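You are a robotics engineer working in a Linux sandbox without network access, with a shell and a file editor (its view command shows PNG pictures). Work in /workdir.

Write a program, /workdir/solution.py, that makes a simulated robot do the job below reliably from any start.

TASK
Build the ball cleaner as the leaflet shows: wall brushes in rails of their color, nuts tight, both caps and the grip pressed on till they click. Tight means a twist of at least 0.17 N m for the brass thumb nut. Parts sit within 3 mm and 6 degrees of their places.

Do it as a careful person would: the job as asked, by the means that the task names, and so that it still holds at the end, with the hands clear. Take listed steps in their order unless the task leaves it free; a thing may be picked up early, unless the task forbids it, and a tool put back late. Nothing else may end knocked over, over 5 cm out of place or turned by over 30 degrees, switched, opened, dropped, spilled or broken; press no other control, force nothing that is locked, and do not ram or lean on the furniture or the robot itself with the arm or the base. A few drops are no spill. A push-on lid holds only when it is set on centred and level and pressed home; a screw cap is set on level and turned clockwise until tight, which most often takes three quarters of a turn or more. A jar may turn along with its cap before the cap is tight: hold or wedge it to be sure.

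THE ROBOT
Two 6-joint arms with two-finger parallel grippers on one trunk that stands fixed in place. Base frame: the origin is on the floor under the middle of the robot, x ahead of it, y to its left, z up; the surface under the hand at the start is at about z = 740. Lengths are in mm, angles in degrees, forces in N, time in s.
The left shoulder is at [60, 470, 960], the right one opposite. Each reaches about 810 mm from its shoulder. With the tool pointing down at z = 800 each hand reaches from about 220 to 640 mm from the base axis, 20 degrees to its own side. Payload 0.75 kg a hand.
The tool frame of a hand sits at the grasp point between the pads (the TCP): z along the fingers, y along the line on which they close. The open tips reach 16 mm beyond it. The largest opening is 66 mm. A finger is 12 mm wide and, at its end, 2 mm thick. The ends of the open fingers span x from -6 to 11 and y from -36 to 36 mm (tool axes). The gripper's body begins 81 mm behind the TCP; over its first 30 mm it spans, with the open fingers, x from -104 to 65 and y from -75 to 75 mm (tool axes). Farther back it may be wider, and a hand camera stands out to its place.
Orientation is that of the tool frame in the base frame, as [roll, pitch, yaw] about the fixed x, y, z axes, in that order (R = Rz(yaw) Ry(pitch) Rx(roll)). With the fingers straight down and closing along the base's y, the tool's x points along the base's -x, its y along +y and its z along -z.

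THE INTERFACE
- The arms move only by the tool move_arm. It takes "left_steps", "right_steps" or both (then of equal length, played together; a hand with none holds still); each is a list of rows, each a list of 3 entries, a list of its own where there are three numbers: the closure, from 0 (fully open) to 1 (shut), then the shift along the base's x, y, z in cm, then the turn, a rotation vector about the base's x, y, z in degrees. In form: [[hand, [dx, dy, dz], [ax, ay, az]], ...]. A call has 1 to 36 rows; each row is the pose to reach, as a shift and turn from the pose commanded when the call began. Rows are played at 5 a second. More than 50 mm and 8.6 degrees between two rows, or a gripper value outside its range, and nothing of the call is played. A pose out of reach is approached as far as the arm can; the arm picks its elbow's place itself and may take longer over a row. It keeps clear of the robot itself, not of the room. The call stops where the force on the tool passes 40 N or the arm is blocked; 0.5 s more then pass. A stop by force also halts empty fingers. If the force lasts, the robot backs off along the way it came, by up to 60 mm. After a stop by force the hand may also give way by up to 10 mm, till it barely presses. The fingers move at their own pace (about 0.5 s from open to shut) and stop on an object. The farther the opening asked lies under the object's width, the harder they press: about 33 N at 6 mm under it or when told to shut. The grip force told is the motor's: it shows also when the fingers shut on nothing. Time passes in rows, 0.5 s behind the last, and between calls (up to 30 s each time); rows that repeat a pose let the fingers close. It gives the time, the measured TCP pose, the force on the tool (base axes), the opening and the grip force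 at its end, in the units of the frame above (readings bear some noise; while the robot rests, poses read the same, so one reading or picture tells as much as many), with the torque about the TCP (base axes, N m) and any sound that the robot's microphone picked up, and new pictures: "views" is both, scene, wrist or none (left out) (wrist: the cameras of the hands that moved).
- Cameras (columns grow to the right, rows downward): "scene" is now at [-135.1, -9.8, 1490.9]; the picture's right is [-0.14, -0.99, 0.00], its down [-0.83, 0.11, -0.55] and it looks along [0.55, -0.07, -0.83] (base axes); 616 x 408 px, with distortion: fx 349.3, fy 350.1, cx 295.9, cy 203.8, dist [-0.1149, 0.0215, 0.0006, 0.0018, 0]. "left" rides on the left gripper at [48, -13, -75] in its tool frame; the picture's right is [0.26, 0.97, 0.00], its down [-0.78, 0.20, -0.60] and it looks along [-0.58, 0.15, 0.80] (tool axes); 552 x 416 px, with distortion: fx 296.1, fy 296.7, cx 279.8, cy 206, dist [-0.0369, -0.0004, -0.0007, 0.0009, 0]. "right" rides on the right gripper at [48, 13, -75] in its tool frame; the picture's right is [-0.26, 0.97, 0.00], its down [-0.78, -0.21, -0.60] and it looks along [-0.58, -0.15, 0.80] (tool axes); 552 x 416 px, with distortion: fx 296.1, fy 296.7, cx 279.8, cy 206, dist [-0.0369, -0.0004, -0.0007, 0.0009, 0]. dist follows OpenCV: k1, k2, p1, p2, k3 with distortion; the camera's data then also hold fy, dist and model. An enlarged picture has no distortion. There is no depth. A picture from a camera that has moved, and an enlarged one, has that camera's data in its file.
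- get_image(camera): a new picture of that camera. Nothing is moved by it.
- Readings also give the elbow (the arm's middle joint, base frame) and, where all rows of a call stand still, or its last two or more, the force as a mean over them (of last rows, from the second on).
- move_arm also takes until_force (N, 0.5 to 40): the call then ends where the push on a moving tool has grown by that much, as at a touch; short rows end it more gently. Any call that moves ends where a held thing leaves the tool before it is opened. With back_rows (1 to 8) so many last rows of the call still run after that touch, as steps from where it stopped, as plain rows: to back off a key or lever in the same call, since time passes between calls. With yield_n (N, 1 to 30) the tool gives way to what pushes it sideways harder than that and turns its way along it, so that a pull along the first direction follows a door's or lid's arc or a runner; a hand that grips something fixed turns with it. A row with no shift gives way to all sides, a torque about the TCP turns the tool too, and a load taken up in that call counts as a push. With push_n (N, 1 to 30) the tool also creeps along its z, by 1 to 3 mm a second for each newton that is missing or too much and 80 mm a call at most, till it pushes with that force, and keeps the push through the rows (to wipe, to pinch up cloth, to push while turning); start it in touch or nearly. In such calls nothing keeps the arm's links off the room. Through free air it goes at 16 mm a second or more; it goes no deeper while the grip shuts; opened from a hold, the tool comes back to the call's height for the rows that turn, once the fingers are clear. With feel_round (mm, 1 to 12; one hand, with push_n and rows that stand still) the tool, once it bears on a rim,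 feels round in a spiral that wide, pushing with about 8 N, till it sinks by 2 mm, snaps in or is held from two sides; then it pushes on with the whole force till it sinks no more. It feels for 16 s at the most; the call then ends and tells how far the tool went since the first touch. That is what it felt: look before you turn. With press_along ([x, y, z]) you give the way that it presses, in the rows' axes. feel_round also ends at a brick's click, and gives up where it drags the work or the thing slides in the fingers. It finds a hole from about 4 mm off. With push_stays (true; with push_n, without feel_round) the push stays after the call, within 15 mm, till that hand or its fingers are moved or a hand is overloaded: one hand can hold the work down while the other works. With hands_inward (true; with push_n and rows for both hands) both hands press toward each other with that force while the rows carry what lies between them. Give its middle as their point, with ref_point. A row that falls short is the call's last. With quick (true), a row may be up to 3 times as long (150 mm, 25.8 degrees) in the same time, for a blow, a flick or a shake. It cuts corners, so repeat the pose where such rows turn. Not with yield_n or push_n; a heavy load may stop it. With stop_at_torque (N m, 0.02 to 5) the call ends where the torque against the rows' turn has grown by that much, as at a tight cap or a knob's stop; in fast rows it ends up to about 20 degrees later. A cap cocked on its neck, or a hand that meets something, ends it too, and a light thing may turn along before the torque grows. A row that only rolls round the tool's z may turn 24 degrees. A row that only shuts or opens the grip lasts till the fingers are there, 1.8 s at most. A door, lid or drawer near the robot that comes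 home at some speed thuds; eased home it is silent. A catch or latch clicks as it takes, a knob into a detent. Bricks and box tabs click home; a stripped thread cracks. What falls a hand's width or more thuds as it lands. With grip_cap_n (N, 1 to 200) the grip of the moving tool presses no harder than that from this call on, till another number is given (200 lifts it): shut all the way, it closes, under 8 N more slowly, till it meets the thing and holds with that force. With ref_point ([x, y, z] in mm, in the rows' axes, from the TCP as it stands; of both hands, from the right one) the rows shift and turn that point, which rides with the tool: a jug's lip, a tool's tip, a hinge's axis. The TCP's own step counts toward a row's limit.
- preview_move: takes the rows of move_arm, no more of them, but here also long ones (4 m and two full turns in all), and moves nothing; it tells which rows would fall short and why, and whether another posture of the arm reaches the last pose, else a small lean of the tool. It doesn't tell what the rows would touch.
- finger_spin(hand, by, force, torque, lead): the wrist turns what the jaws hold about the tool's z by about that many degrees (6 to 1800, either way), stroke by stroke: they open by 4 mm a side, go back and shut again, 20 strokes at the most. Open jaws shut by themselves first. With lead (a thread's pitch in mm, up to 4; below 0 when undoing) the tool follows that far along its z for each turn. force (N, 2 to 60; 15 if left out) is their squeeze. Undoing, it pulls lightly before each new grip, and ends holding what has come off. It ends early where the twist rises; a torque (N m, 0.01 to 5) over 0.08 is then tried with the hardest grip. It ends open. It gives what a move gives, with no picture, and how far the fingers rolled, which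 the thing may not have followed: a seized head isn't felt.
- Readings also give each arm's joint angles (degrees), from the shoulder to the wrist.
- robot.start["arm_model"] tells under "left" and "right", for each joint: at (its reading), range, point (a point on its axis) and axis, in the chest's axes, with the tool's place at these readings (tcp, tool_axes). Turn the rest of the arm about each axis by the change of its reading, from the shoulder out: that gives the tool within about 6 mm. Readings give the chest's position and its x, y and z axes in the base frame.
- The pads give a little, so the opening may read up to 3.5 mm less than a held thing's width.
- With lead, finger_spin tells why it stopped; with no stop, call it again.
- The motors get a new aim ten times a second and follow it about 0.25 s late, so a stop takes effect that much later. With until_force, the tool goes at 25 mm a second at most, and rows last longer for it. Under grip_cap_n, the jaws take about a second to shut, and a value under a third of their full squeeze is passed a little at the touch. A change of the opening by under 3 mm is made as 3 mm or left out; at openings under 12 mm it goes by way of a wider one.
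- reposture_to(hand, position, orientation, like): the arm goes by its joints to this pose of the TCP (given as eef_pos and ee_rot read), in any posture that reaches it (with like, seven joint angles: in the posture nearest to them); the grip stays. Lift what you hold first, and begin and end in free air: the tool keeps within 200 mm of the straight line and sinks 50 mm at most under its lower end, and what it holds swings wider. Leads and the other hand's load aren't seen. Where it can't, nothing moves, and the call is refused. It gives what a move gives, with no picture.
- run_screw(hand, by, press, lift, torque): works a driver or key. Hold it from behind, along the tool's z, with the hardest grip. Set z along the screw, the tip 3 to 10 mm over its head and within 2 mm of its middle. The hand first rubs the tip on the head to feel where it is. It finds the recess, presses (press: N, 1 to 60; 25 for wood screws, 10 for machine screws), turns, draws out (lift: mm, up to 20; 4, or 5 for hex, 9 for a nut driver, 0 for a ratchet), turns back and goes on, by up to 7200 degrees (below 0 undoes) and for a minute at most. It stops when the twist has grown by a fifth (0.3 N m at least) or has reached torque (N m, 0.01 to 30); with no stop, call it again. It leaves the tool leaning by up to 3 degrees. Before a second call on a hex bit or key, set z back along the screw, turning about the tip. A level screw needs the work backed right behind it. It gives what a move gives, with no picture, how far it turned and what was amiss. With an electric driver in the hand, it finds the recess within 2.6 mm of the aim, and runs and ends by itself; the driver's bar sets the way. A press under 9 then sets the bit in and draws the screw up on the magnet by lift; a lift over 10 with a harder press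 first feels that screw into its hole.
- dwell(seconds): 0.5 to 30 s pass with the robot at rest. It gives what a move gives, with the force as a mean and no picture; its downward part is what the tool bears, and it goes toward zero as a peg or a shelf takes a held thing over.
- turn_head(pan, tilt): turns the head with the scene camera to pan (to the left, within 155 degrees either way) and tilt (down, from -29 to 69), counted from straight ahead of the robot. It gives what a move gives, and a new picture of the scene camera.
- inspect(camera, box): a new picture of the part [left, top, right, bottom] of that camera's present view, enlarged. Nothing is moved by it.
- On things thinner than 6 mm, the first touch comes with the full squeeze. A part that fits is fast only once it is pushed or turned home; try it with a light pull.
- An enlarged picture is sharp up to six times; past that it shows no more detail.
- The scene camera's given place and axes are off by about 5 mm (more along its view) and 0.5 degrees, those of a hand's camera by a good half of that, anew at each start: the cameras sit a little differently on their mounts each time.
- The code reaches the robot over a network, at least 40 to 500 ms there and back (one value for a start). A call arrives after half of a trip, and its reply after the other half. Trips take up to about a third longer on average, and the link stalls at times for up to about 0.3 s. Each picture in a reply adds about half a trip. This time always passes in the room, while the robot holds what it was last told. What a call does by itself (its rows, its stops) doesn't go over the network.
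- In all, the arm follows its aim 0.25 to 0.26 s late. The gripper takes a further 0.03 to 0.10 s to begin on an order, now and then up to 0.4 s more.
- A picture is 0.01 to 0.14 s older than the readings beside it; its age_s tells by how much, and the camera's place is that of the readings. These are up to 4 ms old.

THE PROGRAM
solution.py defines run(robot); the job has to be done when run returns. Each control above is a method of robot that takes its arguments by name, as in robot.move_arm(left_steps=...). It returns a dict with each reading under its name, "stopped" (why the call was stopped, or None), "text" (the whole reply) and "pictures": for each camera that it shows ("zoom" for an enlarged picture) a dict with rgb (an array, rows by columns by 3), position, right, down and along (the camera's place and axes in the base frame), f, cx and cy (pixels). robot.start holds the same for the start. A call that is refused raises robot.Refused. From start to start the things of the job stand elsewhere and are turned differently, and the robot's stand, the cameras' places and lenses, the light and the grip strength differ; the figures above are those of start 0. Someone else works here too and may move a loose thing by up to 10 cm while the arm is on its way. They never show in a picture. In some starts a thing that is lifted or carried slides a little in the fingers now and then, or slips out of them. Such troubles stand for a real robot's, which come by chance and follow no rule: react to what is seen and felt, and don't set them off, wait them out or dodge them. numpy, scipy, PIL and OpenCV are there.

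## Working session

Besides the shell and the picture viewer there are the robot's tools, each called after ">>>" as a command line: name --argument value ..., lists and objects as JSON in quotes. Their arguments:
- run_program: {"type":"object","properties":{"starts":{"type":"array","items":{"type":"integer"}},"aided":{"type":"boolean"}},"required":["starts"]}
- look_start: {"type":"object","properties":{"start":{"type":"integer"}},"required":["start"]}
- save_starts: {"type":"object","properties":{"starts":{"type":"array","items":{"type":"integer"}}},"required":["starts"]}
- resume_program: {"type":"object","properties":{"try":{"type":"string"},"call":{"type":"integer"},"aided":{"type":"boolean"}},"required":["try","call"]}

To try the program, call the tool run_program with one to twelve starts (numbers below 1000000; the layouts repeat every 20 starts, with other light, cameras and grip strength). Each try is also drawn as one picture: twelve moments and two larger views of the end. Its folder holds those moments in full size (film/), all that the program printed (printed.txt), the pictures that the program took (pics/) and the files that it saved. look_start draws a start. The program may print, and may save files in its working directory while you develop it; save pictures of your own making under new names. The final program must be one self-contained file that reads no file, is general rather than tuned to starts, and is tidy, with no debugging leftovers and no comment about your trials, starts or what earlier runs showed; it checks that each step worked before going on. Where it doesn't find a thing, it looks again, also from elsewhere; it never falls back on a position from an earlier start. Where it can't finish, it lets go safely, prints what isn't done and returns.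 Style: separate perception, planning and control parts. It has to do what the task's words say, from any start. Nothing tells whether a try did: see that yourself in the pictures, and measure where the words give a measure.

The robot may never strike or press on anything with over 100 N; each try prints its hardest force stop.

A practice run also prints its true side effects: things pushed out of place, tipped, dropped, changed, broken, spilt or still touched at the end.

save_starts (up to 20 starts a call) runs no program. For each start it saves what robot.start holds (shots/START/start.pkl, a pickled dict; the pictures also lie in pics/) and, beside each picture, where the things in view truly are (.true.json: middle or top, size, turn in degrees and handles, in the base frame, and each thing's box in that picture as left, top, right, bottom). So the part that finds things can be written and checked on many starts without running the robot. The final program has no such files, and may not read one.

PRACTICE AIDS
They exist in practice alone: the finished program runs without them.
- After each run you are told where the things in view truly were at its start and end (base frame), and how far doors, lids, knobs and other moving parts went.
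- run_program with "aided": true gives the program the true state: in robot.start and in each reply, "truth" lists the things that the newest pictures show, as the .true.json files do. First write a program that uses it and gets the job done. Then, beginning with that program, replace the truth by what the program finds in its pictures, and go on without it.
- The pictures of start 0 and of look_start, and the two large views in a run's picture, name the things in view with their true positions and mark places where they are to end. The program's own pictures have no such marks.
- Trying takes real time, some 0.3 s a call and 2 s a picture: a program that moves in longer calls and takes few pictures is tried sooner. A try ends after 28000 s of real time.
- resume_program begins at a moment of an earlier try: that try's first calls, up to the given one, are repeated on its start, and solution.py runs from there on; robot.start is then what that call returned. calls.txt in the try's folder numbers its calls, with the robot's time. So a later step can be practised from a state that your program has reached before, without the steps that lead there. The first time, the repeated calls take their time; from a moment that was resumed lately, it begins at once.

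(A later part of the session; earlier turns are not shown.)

```bash
cd /workdir && cat src/c_vision.py src/d_belief.py
```

```text
# =============================================================================
# Perception: fitting the models to pictures
# =============================================================================

Fit = namedtuple("Fit", "pose cov share count")


class Picture:
    """One picture with its lens, the camera's pose as read, and its edges."""

    def __init__(self, data):
        self.rgb = np.asarray(data["rgb"])
        self.focal = np.array([data["f"], data.get("fy") or data["f"]])
        self.centre = np.array([data["cx"], data["cy"]])
        self.dist = np.zeros(5) if data.get("dist") is None else np.asarray(data["dist"], float)
        axes = np.column_stack([data["right"], data["down"], data["along"]])
        self.read = pose(data["position"], Rotation.from_matrix(axes).as_matrix())
        self.size = np.array(self.rgb.shape[1::-1])
        self.smooth = cv2.GaussianBlur(self.rgb.astype(np.float32), (0, 0), 0.7)
        tones = 40 * np.log(self.smooth + 40)
        slopes = [cv2.Sobel(tones, cv2.CV_32F, *axis, scale=0.125) for axis in ((1, 0), (0, 1))]
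        self.tensor = [(slopes[a] * slopes[b]).sum(2) for a, b in ((0, 0), (0, 1), (1, 1))]
        self.grain = max(0.25, float(np.sqrt(np.percentile((self.tensor[0] + self.tensor[2])[::3, ::3], 50))))
        self._gaps, self._likeness = None, {}

    def project(self, points):
        x, y = (points[:, :2] / np.maximum(points[:, 2:], 1)).T
        k1, k2, p1, p2, _ = self.dist
        r2 = np.minimum(x * x + y * y, 3.0)
        gain = 1 + r2 * (k1 + r2 * k2)
        bent = np.c_[x * gain + 2 * p1 * x * y + p2 * (r2 + 2 * x * x),
                     y * gain + 2 * p2 * x * y + p1 * (r2 + 2 * y * y)]
        return bent * self.focal + self.centre

    def rays(self, pixels):
        """Directions of some pixels in the camera's frame, at unit depth."""
        lens = np.array([[self.focal[0], 0, self.centre[0]], [0, self.focal[1], self.centre[1]], [0, 0, 1]])
        flat = cv2.undistortPoints(np.asarray(pixels, float).reshape(-1, 1, 2), lens, self.dist)[:, 0]
        return np.c_[flat, np.ones(len(flat))]

    def shows(self, points, margin=3):
        pixels = self.project(points)
        return (points[:, 2] > 20) & np.all((pixels > margin) & (pixels < self.size - 1 - margin), axis=1)

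    @property
    def gaps(self):
        """For eight edge directions, each pixel's distance from the nearest such edge."""
        if self._gaps is None:
            xx, xy, yy = (cv2.GaussianBlur(part, (0, 0), 0.8) for part in self.tensor)
            strength = np.sqrt(np.hypot(xx - yy, 2 * xy))
            angle = 0.5 * np.arctan2(2 * xy, xx - yy)
            slopes = [(100 * strength * f(angle)).astype(np.int16) for f in (np.cos, np.sin)]
            limit = 100 * (0.5 + 1.5 * self.grain)
            edges = cv2.Canny(*slopes, 0.7 * limit, limit, L2gradient=True) > 0
            self._gaps = np.stack([
                cv2.distanceTransform((~(edges & (np.abs(wrap(np.degrees(angle) - 22.5 * k, 180)) < 20)))
                                      .astype(np.uint8), cv2.DIST_L2, 3) for k in range(8)])
        return self._gaps

    def indices(self, points):
        """Rows and columns of the pixels in which points of any array shape lie."""
        pixels = np.clip(self.project(points.reshape(-1, 3)) + 0.5, 0, self.size - 1).astype(int)
        return pixels[:, 1].reshape(points.shape[:-1]), pixels[:, 0].reshape(points.shape[:-1])

    def likeness(self, name, white):
        """How much each pixel looks like a colour, from 0 to 1."""
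        if name not in self._likeness:
            colour, balanced = COLOURS[name], (self.smooth + 1) / white.astype(np.float32)
            brightness = balanced.mean(2)
            off = np.square(balanced / brightness[..., None] - np.float32(colour.tint)).sum(2) / colour.slack ** 2
            beyond = (brightness - np.clip(brightness, colour.dark, colour.bright)) / 0.07
            self._likeness[name] = np.exp(-off ** 2 - beyond ** 2)
        return self._likeness[name]

    def colour_share(self, points, colours, white):
        """How well points, along the last axis of an array, show their colours."""
        rows, columns = self.indices(points)
        return np.mean([self.likeness(name, white)[rows[..., i], columns[..., i]]
                        for i, name in enumerate(colours)], axis=0)

    def edges_across(self, pixels, normals, reach):
        """Offsets and weights of the five strongest edges on a line across each pixel."""
        steps = np.arange(-reach - 2, reach + 3, dtype=np.float32)
        tones = 0
        for side in (-1.5, 0, 1.5):
            origins = pixels + side * normals[:, ::-1] * (1, -1)
            xs, ys = ((origins[:, k, None] + normals[:, k, None] * steps).astype(np.float32) for k in (0, 1))
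            tones = tones + cv2.remap(self.smooth, xs, ys, cv2.INTER_LINEAR, borderMode=cv2.BORDER_REPLICATE)
        tones = tones * 40 / (tones.mean(1, keepdims=True) + 120)
        slope = np.linalg.norm(tones[:, 2:] - tones[:, :-2], axis=2) / 2
        before, here, after = slope[:, :-2], slope[:, 1:-1], slope[:, 2:]
        peaks = np.where((here > before) & (here >= after), here, 0)
        offsets = steps[2:-2] + 0.5 * (before - after) / np.minimum(before - 2 * here + after, -1e-6)
        best = np.argsort(-peaks, axis=1)[:, :5]
        peaks = np.maximum(np.take_along_axis(peaks, best, 1) - self.grain, 0) ** 2
        weights = peaks / (peaks + (0.4 + self.grain) ** 2) * (peaks / (peaks[:, :1] + 1e-9)) ** 0.15
        return np.where(peaks > 0, np.take_along_axis(offsets, best, 1), 99), weights


class Outline:
    """The edge points of a rigid group of models that a camera sees.

    `members` are (model, pose in the group) and `blockers` are (model, pose in the camera's frame).
    """

    def __init__(self, picture, members, placed, blockers=(), limit=700):
        self.picture = picture
        eye = inverse(placed)[:3, 3]
        found = []
        for model, where in members:
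            points, tangents, beside = model.edges(apply(inverse(where), eye))
            found.append((apply(where, points), tangents @ where[:3, :3].T, apply(where, beside)))
        points, tangents, beside = (np.vstack(column) for column in zip(*found))
        seen = np.flatnonzero(picture.shows(apply(placed, points)))
        seen = seen[thinned(len(seen), 2 * limit)]
        hiding = [member for member in members if isinstance(member[0], Model)]
        for model, where in hiding + [(model, inverse(placed) @ at) for model, at in blockers]:
            if len(seen):
                local = inverse(where)
                seen = seen[~model.hides(apply(local, beside[seen]), apply(local, eye))]
        seen = seen[thinned(len(seen), limit)]
        self.points, self.tangents = points[seen], tangents[seen]

    def __len__(self):
        return len(self.points)

    def view(self, placed):
        """Pixels, edge normals, and the pixels' motion for each unit of twist."""
        spots = apply(placed, self.points)
        pixels = self.picture.project(spots)
        by_shift = np.stack([self.picture.project(spots + 0.01 * axis) - pixels
                             for axis in placed[:3, :3].T], axis=2) / 0.01
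        by_turn = np.radians(np.cross(self.points[:, None], by_shift))
        runs = np.einsum("nij,nj->ni", by_shift, self.tangents)
        normals = runs[:, ::-1] * (1, -1) / (np.linalg.norm(runs, axis=1, keepdims=True) + 1e-9)
        return pixels, normals, np.concatenate([by_shift, by_turn], axis=2)


def thinned(count, limit):
    """Indices of at most `limit` of `count` things, spread over all of them."""
    return np.sort(np.random.default_rng(0).permutation(count)[:limit])


def sector(normals):
    return np.round(np.degrees(np.arctan2(normals[:, 1], normals[:, 0])) / 22.5).astype(int) % 8


def sweep(picture, white, model, turns, spots, step):
    """Tries a model at many spots and turns, all in the camera's frame; returns poses, best first."""
    middle, tried = spots.mean(0), []
    slack = 1.5 + step * picture.focal[0] / middle[2]
    for rotation in turns:
        placed = pose(middle, rotation)
        points, colours = model.surface(inverse(placed)[:3, 3], 40)
        points = points @ rotation.T
        rough = picture.colour_share(spots[:, None] + points[:8], colours[:8], white)
        likely = spots[np.argsort(-rough)[:max(60, len(spots) // 12)]]
        outline = Outline(picture, [(model, np.eye(4))], placed, limit=90)
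        if len(outline):
            pixels = picture.indices(likely[:, None] + outline.points @ rotation.T)
            gaps = picture.gaps[(sector(outline.view(placed)[1]), *pixels)]
            scores = picture.colour_share(likely[:, None] + points, colours, white) \
                + np.maximum(1 - gaps / slack, 0).mean(1)
            tried += [(scores[i], pose(likely[i], rotation)) for i in np.argsort(-scores)[:30]]
    return [placed for score, placed in sorted(tried, key=lambda entry: -entry[0]) if score > 0.6]


def search(outline, placed, cov, keep=4):
    """Draws poses from the prior and returns the few whose edges lie nearest to the picture's."""
    picture, random = outline.picture, np.random.default_rng(0)
    pixels, normals, motion = (part[thinned(len(outline), 200)] for part in outline.view(placed))
    root = np.linalg.cholesky(cov)
    motion = (motion @ root).astype(np.float32)
    scatter = np.sqrt(np.square(motion).sum((1, 2)).mean())
    direction = sector(normals)

    def cost(draws, slack):
        spots = pixels[:, :, None] + motion @ draws.T.astype(np.float32) + 0.5
        xs, ys = (np.clip(spots[:, k].astype(int), 0, picture.size[k] - 1) for k in (0, 1))
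        gaps = np.minimum(picture.gaps[direction[:, None], ys, xs] / slack, 1)
        return gaps.mean(0) + 0.004 * np.square(draws).sum(1)

    def distinct(draws, costs, count, apart):
        order = np.argsort(costs)[:400]
        draws, shifts = draws[order], motion[::10] @ draws[order].T
        free, chosen = np.ones(len(draws), bool), []
        while free.any() and len(chosen) < count:
            chosen.append(np.argmax(free))
            free &= np.sqrt(np.square(shifts - shifts[..., chosen[-1], None]).sum(1).mean(0)) > apart
        return draws[chosen]

    draws = 1.3 * random.standard_normal((2500, 6))
    draws[0] = 0
    slack = max(3.0, 0.35 * scatter)
    seeds = distinct(draws, cost(draws, slack), 10, 0.7 * slack)
    stiffness = np.einsum("nij,nik->jk", motion, motion) / len(motion)
    while True:
        step = np.linalg.cholesky(np.linalg.inv(stiffness / (0.3 * slack) ** 2 + 4 * np.eye(6)))
        slack = max(2.5, 0.75 * slack)
        draws = seeds[:, None] + random.standard_normal((len(seeds), 80, 6)) @ step.T
        draws[:, 0] = seeds
        costs = cost(draws.reshape(-1, 6), slack).reshape(len(seeds), -1)
        seeds = draws[np.arange(len(seeds)), costs.argmin(1)]
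        if slack == 2.5:
            return [root @ seed for seed in distinct(seeds, costs.min(1), keep, 2.0)]


def refine(outline, prior, cov, twist, windows=(2.5, 1.8, 1.2, 0.9)):
    """Pulls the outline onto the nearest edges; returns the twist, its information and the support."""
    stiffness = np.linalg.inv(cov)
    for window in windows:
        pixels, normals, motion = outline.view(prior @ twist_pose(twist))
        offsets, strengths = outline.picture.edges_across(pixels, normals, int(3 * window) + 1)
        rows = np.einsum("ni,nij->nj", normals, motion)
        worth = min(1.0, 60 / len(outline)) / 0.6 ** 2
        change = np.zeros(6)
        for _ in range(4):
            nearness = strengths * np.exp(-0.5 * np.square((offsets - (rows @ change)[:, None]) / window))
            weights = worth * nearness / (nearness.sum(1, keepdims=True) + 0.15)
            information = rows.T @ (rows * weights.sum(1, keepdims=True))
            pull = rows.T @ (weights * offsets).sum(1)
            change = np.linalg.solve(information + stiffness, pull - stiffness @ twist)
        twist = twist + change
    return twist, information, float(nearness.max(1).mean())


def fit(picture, members, prior, cov, blockers=()):
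    """The pose of a group of models in the camera's frame, from a prior with its covariance.

    The result's share tells how much of the outline lies on edges of the picture.
    """
    outline = Outline(picture, members, prior, blockers)
    if len(outline) < 12:
        return Fit(prior, cov, 0.0, len(outline))
    stiffness = np.linalg.inv(cov)
    tries = [refine(outline, prior, cov, seed) for seed in [np.zeros(6)] + search(outline, prior, cov)]
    twist = max(tries, key=lambda found: found[2] - 0.004 * found[0] @ stiffness @ found[0])[0]
    outline = Outline(picture, members, prior @ twist_pose(twist), blockers)
    if len(outline) < 12:
        return Fit(prior, cov, 0.0, len(outline))
    twist, information, share = refine(outline, prior, cov, twist, (1.8, 1.2, 0.9, 0.9))
    return Fit(prior @ twist_pose(twist), np.linalg.inv(information + stiffness), share, len(outline))


# =============================================================================
# Perception: what is believed about all poses, with their errors
# =============================================================================


class Belief:
    """One Kalman filter over the errors of the arms, the cameras and the things."""

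    def __init__(self):
        self.cov = np.zeros((0, 0))
        self.owners = []

    def add(self, owner, cov):
        slot = slice(len(self.cov), len(self.cov) + len(cov))
        self.cov = block_diag(self.cov, cov)
        self.owners.append(owner)
        return slot

    def redefine(self, slot, rows, cov=0):
        """Makes some errors a mix of the present ones, plus new noise."""
        change = np.eye(len(self.cov))
        change[slot] = rows
        self.cov = change @ self.cov @ change.T
        self.cov[slot, slot] += cov

    def learn(self, rows, before, shift, after):
        """Takes in that a mix of errors with covariance `before` is `shift`, with covariance `after`."""
        gain = self.cov @ rows.T @ np.linalg.inv(before)
        self.cov -= gain @ (before - after) @ gain.T
        self.cov = (self.cov + self.cov.T) / 2
        change = gain @ shift
        for owner in self.owners:
            owner.correct(change[owner.slot])


class Frame:
    """A frame that rides on another one; the belief holds the error of its pose there."""

    def __init__(self, belief, parent, local, cov):
        self.belief, self.parent, self.local = belief, parent, local
        self.slot = belief.add(self, cov)

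    @property
    def pose(self):
        return self.parent.pose @ self.local if self.parent else self.local

    def rows(self):
        """How the belief's errors move this frame, in its own axes."""
        rows = np.zeros((6, len(self.belief.cov)))
        rows[:, self.slot] = np.eye(6)
        return rows + adjoint(inverse(self.local)) @ self.parent.rows() if self.parent else rows

    def correct(self, change):
        self.local = self.local @ twist_pose(change)

    def seen_from(self, other):
        """Its pose in another frame, and how the belief's errors change that."""
        local = inverse(other.pose) @ self.pose
        return local, self.rows() - adjoint(inverse(local)) @ other.rows()

    def ride_on(self, parent):
        self.local, rows = self.seen_from(parent)
        self.parent = parent
        self.belief.redefine(self.slot, rows)

    def put(self, parent, local, cov):
        """Forgets what was known of it."""
        self.parent, self.local = parent, local
        self.belief.redefine(self.slot, 0, cov)

    def loosen(self, cov):
        self.belief.cov[self.slot, self.slot] += cov

    def constrain(self, mixes, shifts, sigmas):
        """Takes in that some mixes of its own twist have the given values, within `sigmas`."""
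        rows = np.zeros((len(mixes), len(self.belief.cov)))
        rows[:, self.slot] = mixes
        before = rows @ self.belief.cov @ rows.T + spread(*sigmas)
        self.belief.learn(rows, before, np.asarray(shifts, float), 0 * before)


class Thing(Frame):
    """A part, a board or the tub; it has no parent as long as it is not found.

    `doubt` is the covariance of how it may shift unnoticed, `grasp` tells how it was last held,
    and `fast` whether it has been screwed or pressed home.
    """

    def __init__(self, belief, name):
        super().__init__(belief, None, np.eye(4), np.eye(6))
        self.name = name
        self.model, self.period = KINDS[name]
        self.doubt, self.grasp, self.fast = None, None, False

    @property
    def root(self):
        """The lowest thing of the stack that it stands in."""
        return self.parent.root if isinstance(self.parent, Thing) else self

    @property
    def corners(self):
        box = np.array(np.meshgrid(*zip(self.model.low, self.model.high))).reshape(3, -1).T
        return apply(self.pose, box)

    def rides_on(self, frame):
        return self.parent is frame or isinstance(self.parent, Thing) and self.parent.rides_on(frame)


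class Chain:
    """The kinematics of one arm, as the robot gives them."""

    JOINTS = [0, 1, 3, 4, 5, 6]

    def __init__(self, model, chest):
        self.rest, self.limits = (np.array(model[key])[self.JOINTS] for key in ("at", "range"))
        self.points = apply(chest, np.array(model["point"])[self.JOINTS])
        self.axes = np.array(model["axis"])[self.JOINTS] @ chest[:3, :3].T
        self.axes /= np.linalg.norm(self.axes, axis=1, keepdims=True)
        tool_axes = Rotation.from_matrix(np.transpose(model["tool_axes"])).as_matrix()
        self.tool = chest @ pose(model["tcp"], tool_axes)

    def links(self, joints):
        """The tool's pose, and a point on each joint's axis with its direction."""
        moved, points, axes = np.eye(4), [], []
        for point, axis, angle in zip(self.points, self.axes, joints - self.rest):
            points.append(apply(moved, point))
            axes.append(moved[:3, :3] @ axis)
            rotation = turn(axis * angle)
            moved = moved @ pose(point - rotation @ point, rotation)
        return moved @ self.tool, np.array(points), np.array(axes)

    def forward(self, joints):
        """The tool's pose, and its twist in its own axes for a degree of each joint."""
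        tool, points, axes = self.links(joints)
        shifts = np.radians(np.cross(axes, tool[:3, 3] - points))
        return tool, np.hstack([shifts @ tool[:3, :3], axes @ tool[:3, :3]]).T

    def levers(self, joints):
        """The lever with which the hand's weight turns each joint."""
        tool, points, axes = self.links(joints)
        return -np.cross(axes, apply(tool, (0, 0, -110)) - points)[:, 2]

    def guess(self, goal):
        """An elbow-up posture from which to solve for a pose."""
        def bearing(tool):
            away = apply(tool, (0, 0, -200)) - self.points[0]
            return np.degrees(np.arctan2(away[1], away[0]))

        swing = self.rest[0] + wrap(bearing(goal) - bearing(self.tool)) * self.axes[0, 2]
        joints = np.array([swing, 35, 90, 0, 55, 0])
        tool, motion = self.forward(joints)
        joints[5] = yaw_of(inverse(tool) @ goal) * motion[5, 5]
        return joints

    def solve(self, goal, joints):
        """Joint angles near `joints` that give this pose, or None."""
        joints, worth = np.array(joints, float), np.array([1, 1, 1, 3, 3, 3.0])
        for _ in range(40):
            tool, motion = self.forward(joints)
            miss, motion = worth * pose_twist(inverse(tool) @ goal), worth[:, None] * motion
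            if np.abs(miss).max() < 0.01:
                return joints
            step = np.linalg.solve(motion.T @ motion + 0.01 * np.eye(6), motion.T @ miss)
            joints += step * min(1, 25 / np.abs(step).max())
            joints[2] = max(joints[2], self.limits[2, 0])
        return None


class Linkage:
    """Where an arm's wrist truly is: its joint readings with errors that are learnt from pictures.

    Each joint has a fixed offset, a sag under its load, and a rest that drifts as the arm moves.
    """

    OFFSET = np.array([1.5, 1.5, 1.5, 2.5, 2.5, 2.5])
    SAG = np.array([0.01, 1.0, 1.0, 1.5, 1.5, 0.01])
    DRIFT = np.array([0.15, 0.15, 0.2, 0.35, 0.35, 0.35])

    def __init__(self, belief, chain, joints):
        self.belief, self.chain, self.joints = belief, chain, joints
        self.errors = np.zeros((3, 6))
        self.slot = belief.add(self, spread(*self.OFFSET, *self.SAG, *self.DRIFT))
        self._pose = None

    def shares(self, joints):
        """How much of each kind of error each joint shows in this posture."""
        return np.array([np.ones(6), self.chain.levers(joints) / (400, 400, 300, 100, 100, 100), np.ones(6)])

    def true_joints(self, joints):
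        return joints + (self.errors * self.shares(joints)).sum(0)

    @property
    def pose(self):
        if self._pose is None:
            self._pose = self.chain.links(self.true_joints(self.joints))[0]
        return self._pose

    def rows(self):
        motion = self.chain.forward(self.true_joints(self.joints))[1]
        rows = np.zeros((6, len(self.belief.cov)))
        rows[:, self.slot] = np.hstack([motion * share for share in self.shares(self.joints)])
        return rows

    def correct(self, change):
        self.errors += change.reshape(3, 6)
        self._pose = None

    def read(self, joints):
        kept = np.exp(-np.linalg.norm(joints - self.joints) / 60)
        drift = slice(self.slot.stop - 6, self.slot.stop)
        self.belief.redefine(drift, kept * np.eye(len(self.belief.cov))[drift],
                             (1 - kept ** 2) * spread(*self.DRIFT))
        self.errors[2] *= kept
        self.joints, self._pose = joints, None

    def solve(self, goal, guess):
        """The readings at which the wrist truly has this pose, or None."""
        true = self.chain.solve(goal, self.true_joints(guess))
        if true is None:
            return None
        joints = true
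        for _ in range(2):
            joints = joints + true - self.true_joints(joints)
        return joints
```

```bash
cd /workdir && cat src/e_scene.py src/ea_plan.py
```

```text
# =============================================================================
# Perception: finding and following the things in pictures
# =============================================================================

Shot = namedtuple("Shot", "picture camera")
Area = namedtuple("Area", "middle half")
TABLE_HEIGHT = 740.0
TABLE = Area((500, 0), (250, 560))
TILES = [Area((x, y), (165, 210)) for x in (310, 610) for y in (0, 390, -390)]
GOOD_SHARE, ENOUGH_POINTS = 0.48, 25


def standing(shift, yaw):
    """Covariance of a thing that stands flat."""
    return spread(shift, shift, 0.15, 0.08, 0.08, yaw)


def grid(area, step):
    """Spots that cover an area."""
    axes = [np.arange(centre - reach, centre + reach + step / 2, step) for centre, reach in zip(*area)]
    return np.array(np.meshgrid(*axes)).reshape(2, -1).T


def on_table(area, step):
    return np.insert(grid(area, step), 2, TABLE_HEIGHT, axis=1)


def table_colour(shot):
    """The colour that the bare table has in a picture, beside which all others are judged."""
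    spots = apply(inverse(shot.camera.pose), on_table(TABLE, 12))
    samples = shot.picture.smooth[shot.picture.indices(spots[shot.picture.shows(spots)])]
    blueness = samples[:, 2] / samples.sum(1)
    pale = samples.sum(1) > 0.8 * np.median(samples.sum(1))
    return np.median(samples[pale & (blueness >= np.percentile(blueness[pale], 65))], axis=0)


class Scene:
    """The things on the table and the three cameras that see them."""

    def __init__(self, body, belief):
        self.body, self.belief = body, belief
        self.table = Frame(belief, None, upright(z=TABLE_HEIGHT), spread(0.01, 0.01, 2, 0.01, 0.01, 0.01))
        self.neck = Frame(belief, None, np.eye(4), np.eye(6))
        self.head = Frame(belief, self.neck, np.eye(4), spread(5, 5, 8, 0.5, 0.5, 0.5))
        self.kit = [Thing(belief, name) for name in KIT]
        self.tub = self.kit[KIT.index("tub")]
        self.overview, self.white = None, None

    @property
    def things(self):
        return [thing for thing in self.kit if thing.root.parent]

    @property
    def missing(self):
        return [thing for thing in self.kit if not thing.parent and thing.name != "board"]

    def named(self, name):
        return [thing for thing in self.things if thing.name == name]

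    def turn_head(self, pan, tilt):
        self.overview = Picture(self.body.call("turn_head", pan=pan, tilt=tilt)["pictures"]["scene"])
        self.neck.put(None, self.overview.read, spread(1, 1, 1, 0.15, 0.15, 0.15))
        self.white = table_colour(Shot(self.overview, self.head))

    def hand_shot(self, arm):
        reply = self.body.call("get_image", camera=arm.side)
        return Shot(Picture(reply["pictures"][arm.side]), arm.camera)

    def zoom(self, points, margin=15):
        """An enlarged scene picture that shows some points."""
        spots = apply(inverse(self.head.pose), points)
        pixels, size = self.overview.project(spots), self.overview.size
        half = np.ptp(pixels, axis=0) / 2 + margin * self.overview.focal / spots[:, 2].mean()
        half = size / 2 * np.clip(np.max(2 * half / size), 1 / 7, 1)
        middle = np.clip((pixels.min(0) + pixels.max(0)) / 2, half, size - half)
        box = np.r_[middle - half, middle + half].round().astype(int).tolist()
        return Shot(Picture(self.body.call("inspect", camera="scene", box=box)["pictures"]["zoom"]), self.head)

    def blockers(self, shot, seen=()):
        """All that can hide the things `seen`, in the camera's frame."""
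        lumps = [(thing.model, thing.pose) for thing in self.things if thing not in seen and thing.name != "board"]
        for arm in self.body.arms:
            lumps += [(lump, arm.tool.pose @ at) for lump, at in fingers(arm.width)]
            lumps += [] if shot.camera is arm.camera else arm.lumps()
        to_camera = inverse(shot.camera.pose)
        return [(lump, to_camera @ at) for lump, at in lumps + [(TRUNK, np.eye(4))]]

    def match(self, shot, frame, members, blockers, doubt=None):
        """Fits models that ride on a frame to a picture and learns from a good fit; returns the fit.

        Where the frame fits clearly better once `doubt` is allowed for, it is taken to have shifted.
        """
        prior, rows = frame.seen_from(shot.camera)
        points = np.vstack([apply(at, model.points) for model, at in members])
        sight = np.r_[(points.min(0) + points.max(0)) / 2 - inverse(prior)[:3, 3], 0, 0, 0]
        sight *= 0.001 + 0.15 / np.linalg.norm(np.ptp(points, axis=0))
        cov = rows @ self.belief.cov @ rows.T + spread(0.1, 0.1, 0.1, 0.1, 0.1, 0.1) + np.outer(sight, sight)
        found = fit(shot.picture, members, prior, cov, blockers)
        if doubt is not None and found.share < 0.8 and found.count >= ENOUGH_POINTS:
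            shifted = fit(shot.picture, members, prior, cov + doubt, blockers)
            if shifted.share > max(found.share + 0.08, GOOD_SHARE) and shifted.count >= ENOUGH_POINTS:
                frame.loosen(doubt)
                found, cov = shifted, cov + doubt
        if found.share >= GOOD_SHARE:
            self.belief.learn(rows, cov, pose_twist(inverse(prior) @ found.pose), found.cov)
        return found

    def measure(self, shot, thing, doubt=None):
        """Measures a thing with all that rides on it; tells whether it is there, or None if it is hidden."""
        group = [thing] + [other for other in self.things if other.rides_on(thing)]
        members = [(member.model, inverse(thing.pose) @ member.pose) for member in group]
        found = self.match(shot, thing, members, self.blockers(shot, group), thing.doubt if doubt is None else doubt)
        return True if found.share >= GOOD_SHARE else False if found.count >= ENOUGH_POINTS else None

    def calibrate(self, arm, picture):
        """Finds how a hand's camera sits, from its view of its own fingers."""
        return self.match(Shot(picture, arm.camera), arm.tool, fingers(arm.width), ()).share >= GOOD_SHARE

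    def support(self, spots):
        """What lies under each spot, as an index into the table and the boards, and its height."""
        index, heights = np.zeros(len(spots), int), np.full(len(spots), self.table.pose[2, 3])
        for i, board in enumerate(self.named("board")):
            local = apply(inverse(board.pose), np.c_[spots, heights])[:, :2]
            over = np.all(np.abs(local) < board.model.high[:2], axis=1)
            index[over], heights[over] = i + 1, board.pose[2, 3] + board.model.high[2]
        return index, heights

    def explained(self, shot, points):
        """Tells for points in the camera's frame whether a known thing lies on their line of sight."""
        met = np.zeros(len(points), bool)
        for thing in self.things:
            if thing.name != "board":
                local = inverse(thing.pose) @ shot.camera.pose
                met |= thing.model.trace(np.tile(local[:3, 3], (len(points), 1)), apply(local, 2 * points)).any(1)
        return met

    def candidates(self, shot, thing, area):
        """Poses in an area at which a picture shows a thing like this one, each with its score."""
        picture, to_camera, model = shot.picture, inverse(shot.camera.pose), thing.model
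        white = self.white if shot.camera is self.head else table_colour(shot)
        size = np.linalg.norm(model.high - model.low)
        step = max(3.0, size / 45)
        spots = grid(area, step)
        for twin in self.named(thing.name):
            spots = spots[np.linalg.norm(spots - twin.pose[:2, 3], axis=1) > 0.9 * min((model.high - model.low)[:2])]
        heights = self.table.pose[2, 3] if thing.name in ("board", "tub") else self.support(spots)[1]
        spots = apply(to_camera, np.c_[spots, np.zeros(len(spots)) + heights + ON_PEGS.get(thing.name, 0)])
        spots = spots[picture.shows(spots)]
        if not len(spots):
            return []
        yaw_step = max(6.0, np.degrees(3 * step / size))
        turns = [to_camera[:3, :3] @ turn((0, 0, yaw)) for yaw in np.arange(0, thing.period or 1, yaw_step)]
        cov = spread(step, step, 4 if thing.name in ON_PEGS else 0.3, 0.3, 0.3, 0.6 * yaw_step if thing.period else 0.01)
        blockers = self.blockers(shot, self.things)
        seeds, found = [], []
        for placed in sweep(picture, white, model, turns, spots, step):
            twists = [pose_twist(inverse(seed) @ placed) for seed in seeds]
            if any(np.linalg.norm(twist[:3]) < size / 4 and abs(twist[5]) < 25 for twist in twists):
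                continue
            points, colours = model.surface(inverse(placed)[:3, 3], 80)
            if thing.name != "board" and self.explained(shot, apply(placed, points)).mean() > 0.6:
                continue
            seeds.append(placed)
            result = fit(picture, [(model, np.eye(4))], placed, cov, blockers)
            result = fit(picture, [(model, np.eye(4))], result.pose, cov, blockers)
            colour = picture.colour_share(apply(result.pose, points), colours, white)
            if colour > 0.5 and result.share > 0.5:
                found.append((colour / 3 + result.share, shot.camera.pose @ result.pose))
            if len(seeds) == 6:
                break
        return found

    def rest(self, thing, found):
        """Takes a thing to stand where it was found, on the table or on a board."""
        index = 0 if thing.name in ("board", "tub") else self.support(found[None, :2, 3])[0][0]
        parent = ([self.table] + self.named("board"))[index]
        local = inverse(parent.pose) @ found
        height = parent.model.high[2] if index else 0
        cov = standing(12, 4 if thing.period else 0.01)
        if thing.name in ON_PEGS:
            height, cov = max(height, local[2, 3]), cov + spread(0, 0, 4, 0.3, 0.3, 0)
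        thing.put(parent, upright(*local[:2, 3], height, yaw_of(local) if thing.period else 0), cov)
        thing.doubt = standing(4, 3 if thing.period else 0.01)

    def comb(self, shot, area, things):
        """Looks in an area for some things that are missing."""
        in_vain = set()
        for thing in things:
            found = [] if thing.name in in_vain else self.candidates(shot, thing, area)
            if found:
                self.rest(thing, max(found, key=lambda entry: entry[0])[1])
                self.measure(shot, thing)
            else:
                in_vain.add(thing.name)

    def review(self, base, suspects=()):
        """Takes a close look at the tub or a board; what is gone from there is then missing."""
        shot = self.zoom(np.vstack([base.corners, base.corners + 50 * UP]), 5)
        if not self.measure(shot, base) and base is self.tub:
            shot = self.zoom(base.corners, 110)
            if not self.measure(shot, base, standing(45, 12)):
                base.parent = None
        for thing in self.things:
            if thing.parent is base and base is not self.tub or thing in suspects and thing.rides_on(base):
                there = self.measure(shot, thing)
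                if there is False or there is None and thing in suspects:
                    thing.parent = None
        return shot

    def survey(self, suspects=()):
        """Checks from the head where the things are, and looks for those that are missing."""
        self.comb(Shot(self.overview, self.head), TABLE,
                  [thing for thing in self.kit if thing.name in ("board", "tub") and not thing.parent])
        for base in self.named("tub") + self.named("board"):
            shot = self.review(base, suspects)
            if base is not self.tub:
                self.comb(shot, Area(base.pose[:2, 3], np.ptp(base.corners, axis=0)[:2] / 2), self.missing)
        for thing in suspects:
            if thing.parent is self.table and not self.measure(self.zoom(thing.corners, 60), thing):
                thing.parent = None
        for tile in TILES:
            if self.missing:
                self.comb(self.zoom(on_table(tile, 30), 25), tile, self.missing)


# =============================================================================
# Planning: where each part goes, and how it is held on the way
# =============================================================================


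class Halt(Exception):
    """Something cannot be done; the text says what."""


class Mishap(Halt):
    """Something did not go as expected, and is worth another try."""


def lifted(goal, height):
    return pose((0, 0, height)) @ goal


class Grasp(namedtuple("Grasp", "spot yaw lean width flat")):
    """How a part is held, in its own frame; `flat` faces also fix its turn in the fingers."""

    @property
    def frame(self):
        return upright(*self.spot, self.yaw)

    @property
    def tool(self):
        return hand_pose(self.spot, self.yaw, self.lean)

    @property
    def opening(self):
        return min(OPEN, self.width + 18)


class Place(namedtuple("Place", "base seat entry leave")):
    """A seat on a base; a part meets it at the height `entry`, and is brought down to `leave`."""

    @property
    def pose(self):
        return self.base.pose @ self.seat

    def height_of(self, part):
        return (inverse(self.pose) @ part.pose)[2, 3]

    def tool_for(self, part, height, aside=(0, 0)):
        """The tool's pose that holds a part at a height over the seat."""
        return self.pose @ pose((*aside, height)) @ inverse(part.local)


def grasps(spots, width, flat=False, leans=(0, 10, 18, 26, 34, 42), best=0):
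    """Grasps with their costs, from spots given as (spot, yaw, cost)."""
    return [(cost + abs(lean - best) / 10, Grasp(spot, yaw, lean, width, flat))
            for spot, yaw, cost in spots for lean in leans]


def all_round(height):
    return [((0, 0, height), yaw, 0) for yaw in range(0, 360, 20)]


BRUSH_GRASPS = grasps([((-1, 0, 55), 0, 0), ((1, 0, 55), 180, 3)], 40, True, (-20, -10, 0, 10, 18, 26, 34, 42), 18)
GRASPS = {
    "floor brush": grasps(all_round(20), 23),
    "red wall brush": BRUSH_GRASPS,
    "blue wall brush": BRUSH_GRASPS,
    "rotor": grasps(all_round(60), 12),
    "seal ring": grasps([((*polar(75, ear + side * 24), height), ear + side * 114, cost)
                         for ear in (0, 110, -110) for side in (-1, 1) for height, cost in ((3, 0), (7, 4))], 9, True),
    "lid": grasps([((*PORT, 13), yaw, cost) for yaw, cost in ((30, 0), (-30, 0), (0, 1), (150, 2), (-150, 2))], 49),
    "nut": grasps(all_round(11), 25),
    "port cap": grasps(all_round(9), 58),
    "bushing": grasps(all_round(15), 30),
    "crank": grasps([((0, -16, 9), -90, 0), ((0, -16, 9), 90, 3)], 22.5, True),
    "shaft cap": grasps(all_round(9), 20.6),
    "grip": grasps(all_round(22), 21.6),
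}
# The wrist turns a nut about the tool's own axis.
SPINS = grasps([((*polar(-PINCH[0], yaw), 11), yaw, 0) for yaw in range(0, 360, 20)], 25, leans=(0,))
TUB_BY_WALL = grasps([((-74.5, 0, 68), yaw, cost) for yaw, cost in ((-90, 0), (90, 0.5))], 9, True, (15, 26, 34))
TUB_BY_POST = grasps([((0, 0, 44), yaw, 0) for yaw in (-90, 90)], 8, leans=(0, 10, 18))


def pokes(part):
    """Ways to set shut fingertips on the top of a part."""
    return grasps(all_round(part.model.high[2] + TIP), 0, leans=(0, 10))


# A step sets a part on one of some seats of its base, and leaves it "loose", "pressed" or "screwed".
Step = namedtuple("Step", "part base seats entry leave finish")
LEAFLET = [
    Step("floor brush", "tub", [upright(z=FLOOR)], POST_TOP - FLOOR, 0, "loose"),
    *[Step(f"{colour} wall brush", "tub", [upright(*polar(62.75, angle), FLOOR, angle)
                                           for angle in RAILS if RAILS[angle] == colour], RAIL_TOP - FLOOR, 18, "loose")
      for colour in ("red", "blue", "red", "blue")],
    Step("rotor", "tub", [upright(z=40)], POST_TOP - 40, 0, "loose"),
    Step("seal ring", "tub", [upright(z=RIM)], STUD_TOP - RIM, 6, "loose"),
    Step("lid", "tub", [upright(z=RIM + 5)], STUD_TOP - RIM - 5, 1, "loose"),
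    *[Step("nut", "tub", [upright(*at, RIM + 10) for at in STUDS], STUD_TOP - RIM - 10, 9, "screwed")] * 3,
    Step("port cap", "lid", [upright(*PORT, 9)], 8, 1, "pressed"),
    Step("bushing", "lid", [upright(z=-1.5)], 46.5, 0, "loose"),
    Step("crank", "rotor", [upright(z=69)], 18.5, 0, "loose"),
    Step("shaft cap", "rotor", [upright(z=81)], 6.5, 1, "pressed"),
    Step("grip", "crank", [upright(*CRANK_PIN, 10)], 25, 8, "pressed"),
]
# Here both hands reach all of the tub from straight above.
WORKPLACE = upright(292, -35, 0, 6)
BARE_TABLE = Area((370, 0), (120, 360))


class Planner:
    """Chooses the arm, the grasp and the seat, within reach and clear of all things."""

    def __init__(self, arms, scene):
        self.arms, self.scene = arms, scene

    def clear(self, tool, opening, but):
        """Tells whether the hand at a pose is free of the table, the boards and all things but one."""
        lumps = [(lump, tool @ at) for lump, at in fingers(opening)] + [(lump, tool) for lump in PALM]
        corners = np.vstack([apply(at, lump.vertices) for lump, at in lumps])
        if np.any(corners[:, 2] < self.scene.support(corners[:, :2])[1] - 1):
            return False
        points = np.vstack([np.zeros((0, 3))] + [apply(thing.pose, thing.model.points) for thing in self.scene.things
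                                                 if thing is not but and thing.name != "board"])
        points = points[np.linalg.norm(points - tool[:3, 3], axis=1) < 180]
        return not any(lump.meets(apply(inverse(at), points), 1.5) for lump, at in lumps)

    def workable(self, arm, tool, rise, opening, but):
        """Tells whether an arm can come straight down to a pose from some height."""
        if max(arm.stretch(tool), arm.stretch(lifted(tool, rise))) > arm.REACH - 6:
            return False
        postures = [arm.posture(lifted(tool, height)) for height in (0, rise)]
        return all(joints is not None and abs(joints[5]) < 165 for joints in postures) \
            and self.clear(tool, opening, but)

    def awkwardness(self, arm, tool):
        """A cost for turning the wrist far and for reaching far."""
        away = tool[:3, 3] - arm.shoulder
        twist = wrap(yaw_of(tool @ DOWN) - np.degrees(np.arctan2(away[1], away[0])))
        return (twist / 130) ** 2 + (arm.stretch(tool) / 600) ** 4

    def holds(self, thing, where, choices, arms=None):
        """Yields the workable ones of some grasps on a thing at a pose as (cost, arm, grasp), best first."""
        ranked = [(cost + self.awkwardness(arm, where @ grasp.tool), arm, grasp) for arm in arms or self.arms
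                  for cost, grasp in choices if arm.stretch(where @ grasp.tool) < arm.REACH]
        for cost, arm, grasp in sorted(ranked, key=lambda entry: entry[0]):
            if self.workable(arm, where @ grasp.tool, 50, grasp.opening, thing):
                yield cost, arm, grasp

    def hold(self, thing, choices, arms=None):
        """The best arm and grasp for a thing where it stands."""
        for _, arm, grasp in self.holds(thing, thing.pose, choices, arms):
            return arm, grasp
        raise Halt(f"no hand can reach the {thing.name}")

    def delivery(self, arm, part, grasp, places, limit=np.inf):
        """The cost and the best of some places for a part that is held in some way, or None."""
        turns = [0] if part.period else range(0, 360, 20)
        places = [place._replace(seat=place.seat @ upright(yaw=yaw)) for place in places for yaw in turns]
        ranked = [(self.awkwardness(arm, place.pose @ grasp.tool), place) for place in places]
        for cost, place in sorted(ranked, key=lambda entry: entry[0]):
            tool = lifted(place.pose @ grasp.tool, place.leave)
            if cost < limit and self.workable(arm, tool, place.entry + 22 - place.leave, grasp.width + 8, part):
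                return cost, place
        return None

    def carry(self, part, where, choices, places):
        """The best arm and grasp to take a part from a pose to one of some places, or None."""
        best, least = None, np.inf
        for cost, arm, grasp in self.holds(part, where, choices):
            if cost >= least:
                break
            found = self.delivery(arm, part, grasp, places, least - cost)
            if found:
                best, least = (arm, grasp), cost + found[0]
        return best

    def seats(self, part, step):
        """The places of a step that no other part has taken."""
        base = self.scene.named(step.base)[0]
        taken = [twin.local[:2, 3] for twin in self.scene.named(part.name) if twin.parent is base and twin is not part]
        return [Place(base, seat, step.entry, step.leave) for seat in step.seats
                if all(np.linalg.norm(seat[:2, 3] - spot) > 15 for spot in taken)]

    def stops(self, part):
        """Places on the bare table with room for a part and a hand, the nearest first."""
        spots = grid(BARE_TABLE, 30)
        size = np.abs(np.r_[part.model.low[:2], part.model.high[:2]]).max()
        for thing in self.scene.things:
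            if thing is not part:
                local = apply(inverse(thing.pose), np.insert(spots, 2, thing.pose[2, 3], axis=1))[:, :2]
                outside = np.maximum(np.maximum(thing.model.low[:2] - local, local - thing.model.high[:2]), 0)
                spots = spots[np.linalg.norm(outside, axis=1) > size + (20 if thing.name == "board" else 45)]
        return [Place(self.scene.table, upright(*spot, 0, yaw), 0, 0)
                for spot in sorted(spots, key=lambda spot: np.linalg.norm(spot - part.pose[:2, 3]))
                for yaw in (range(0, 360, 90) if part.period else [0])]

    def last_grasps(self, step):
        return SPINS if step.finish == "screwed" else GRASPS[step.part]

    def stages(self, part, step):
        """Yields the stops from which a part can be carried to its seat."""
        for stop in self.stops(part) if "wall brush" not in part.name else ():
            if self.carry(part, stop.pose, self.last_grasps(step), self.seats(part, step)):
                yield stop

    def pick(self, part, step):
        """The arm and the grasp that take a part to its seat, or else to a stop on the way there."""
        direct = self.carry(part, part.pose, self.last_grasps(step), self.seats(part, step))
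        if direct:
            return direct
        for stop in self.stages(part, step):
            first = self.carry(part, part.pose, GRASPS[part.name], [stop])
            if first:
                return first
        raise Halt(f"no hand can bring the {part.name} to its seat")

    def first_of(self, arm, part, places):
        """The first of some places to which an arm can bring the part that it holds."""
        for place in places:
            found = self.delivery(arm, part, part.grasp, [place])
            if found:
                return found[1]
        raise Halt(f"there is no place for the {part.name} within reach")

    def place(self, arm, part, step):
        """Where to bring a held part: to its seat if this grasp will do, else to a stop."""
        fit = any(part.grasp is grasp for _, grasp in self.last_grasps(step))
        found = fit and self.delivery(arm, part, part.grasp, self.seats(part, step))
        return found[1] if found else self.first_of(arm, part, self.stages(part, step))

    def sits(self, part, step):
        """Tells whether a part is in a seat of a step, or as deep in it as it goes before it is made fast."""
        for place in self.seats(part, step):
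            off = inverse(place.seat) @ part.local
            highest = 0 if part.fast or step.finish == "loose" else step.leave + 2
            if part.parent is place.base and np.linalg.norm(off[:2, 3]) < 2.7 and -4 < off[2, 3] < highest + 2.7 \
                    and tilt_of(off) < 5.5 and (not part.period or abs(yaw_of(off)) < 5.5):
                return True
        return False
```

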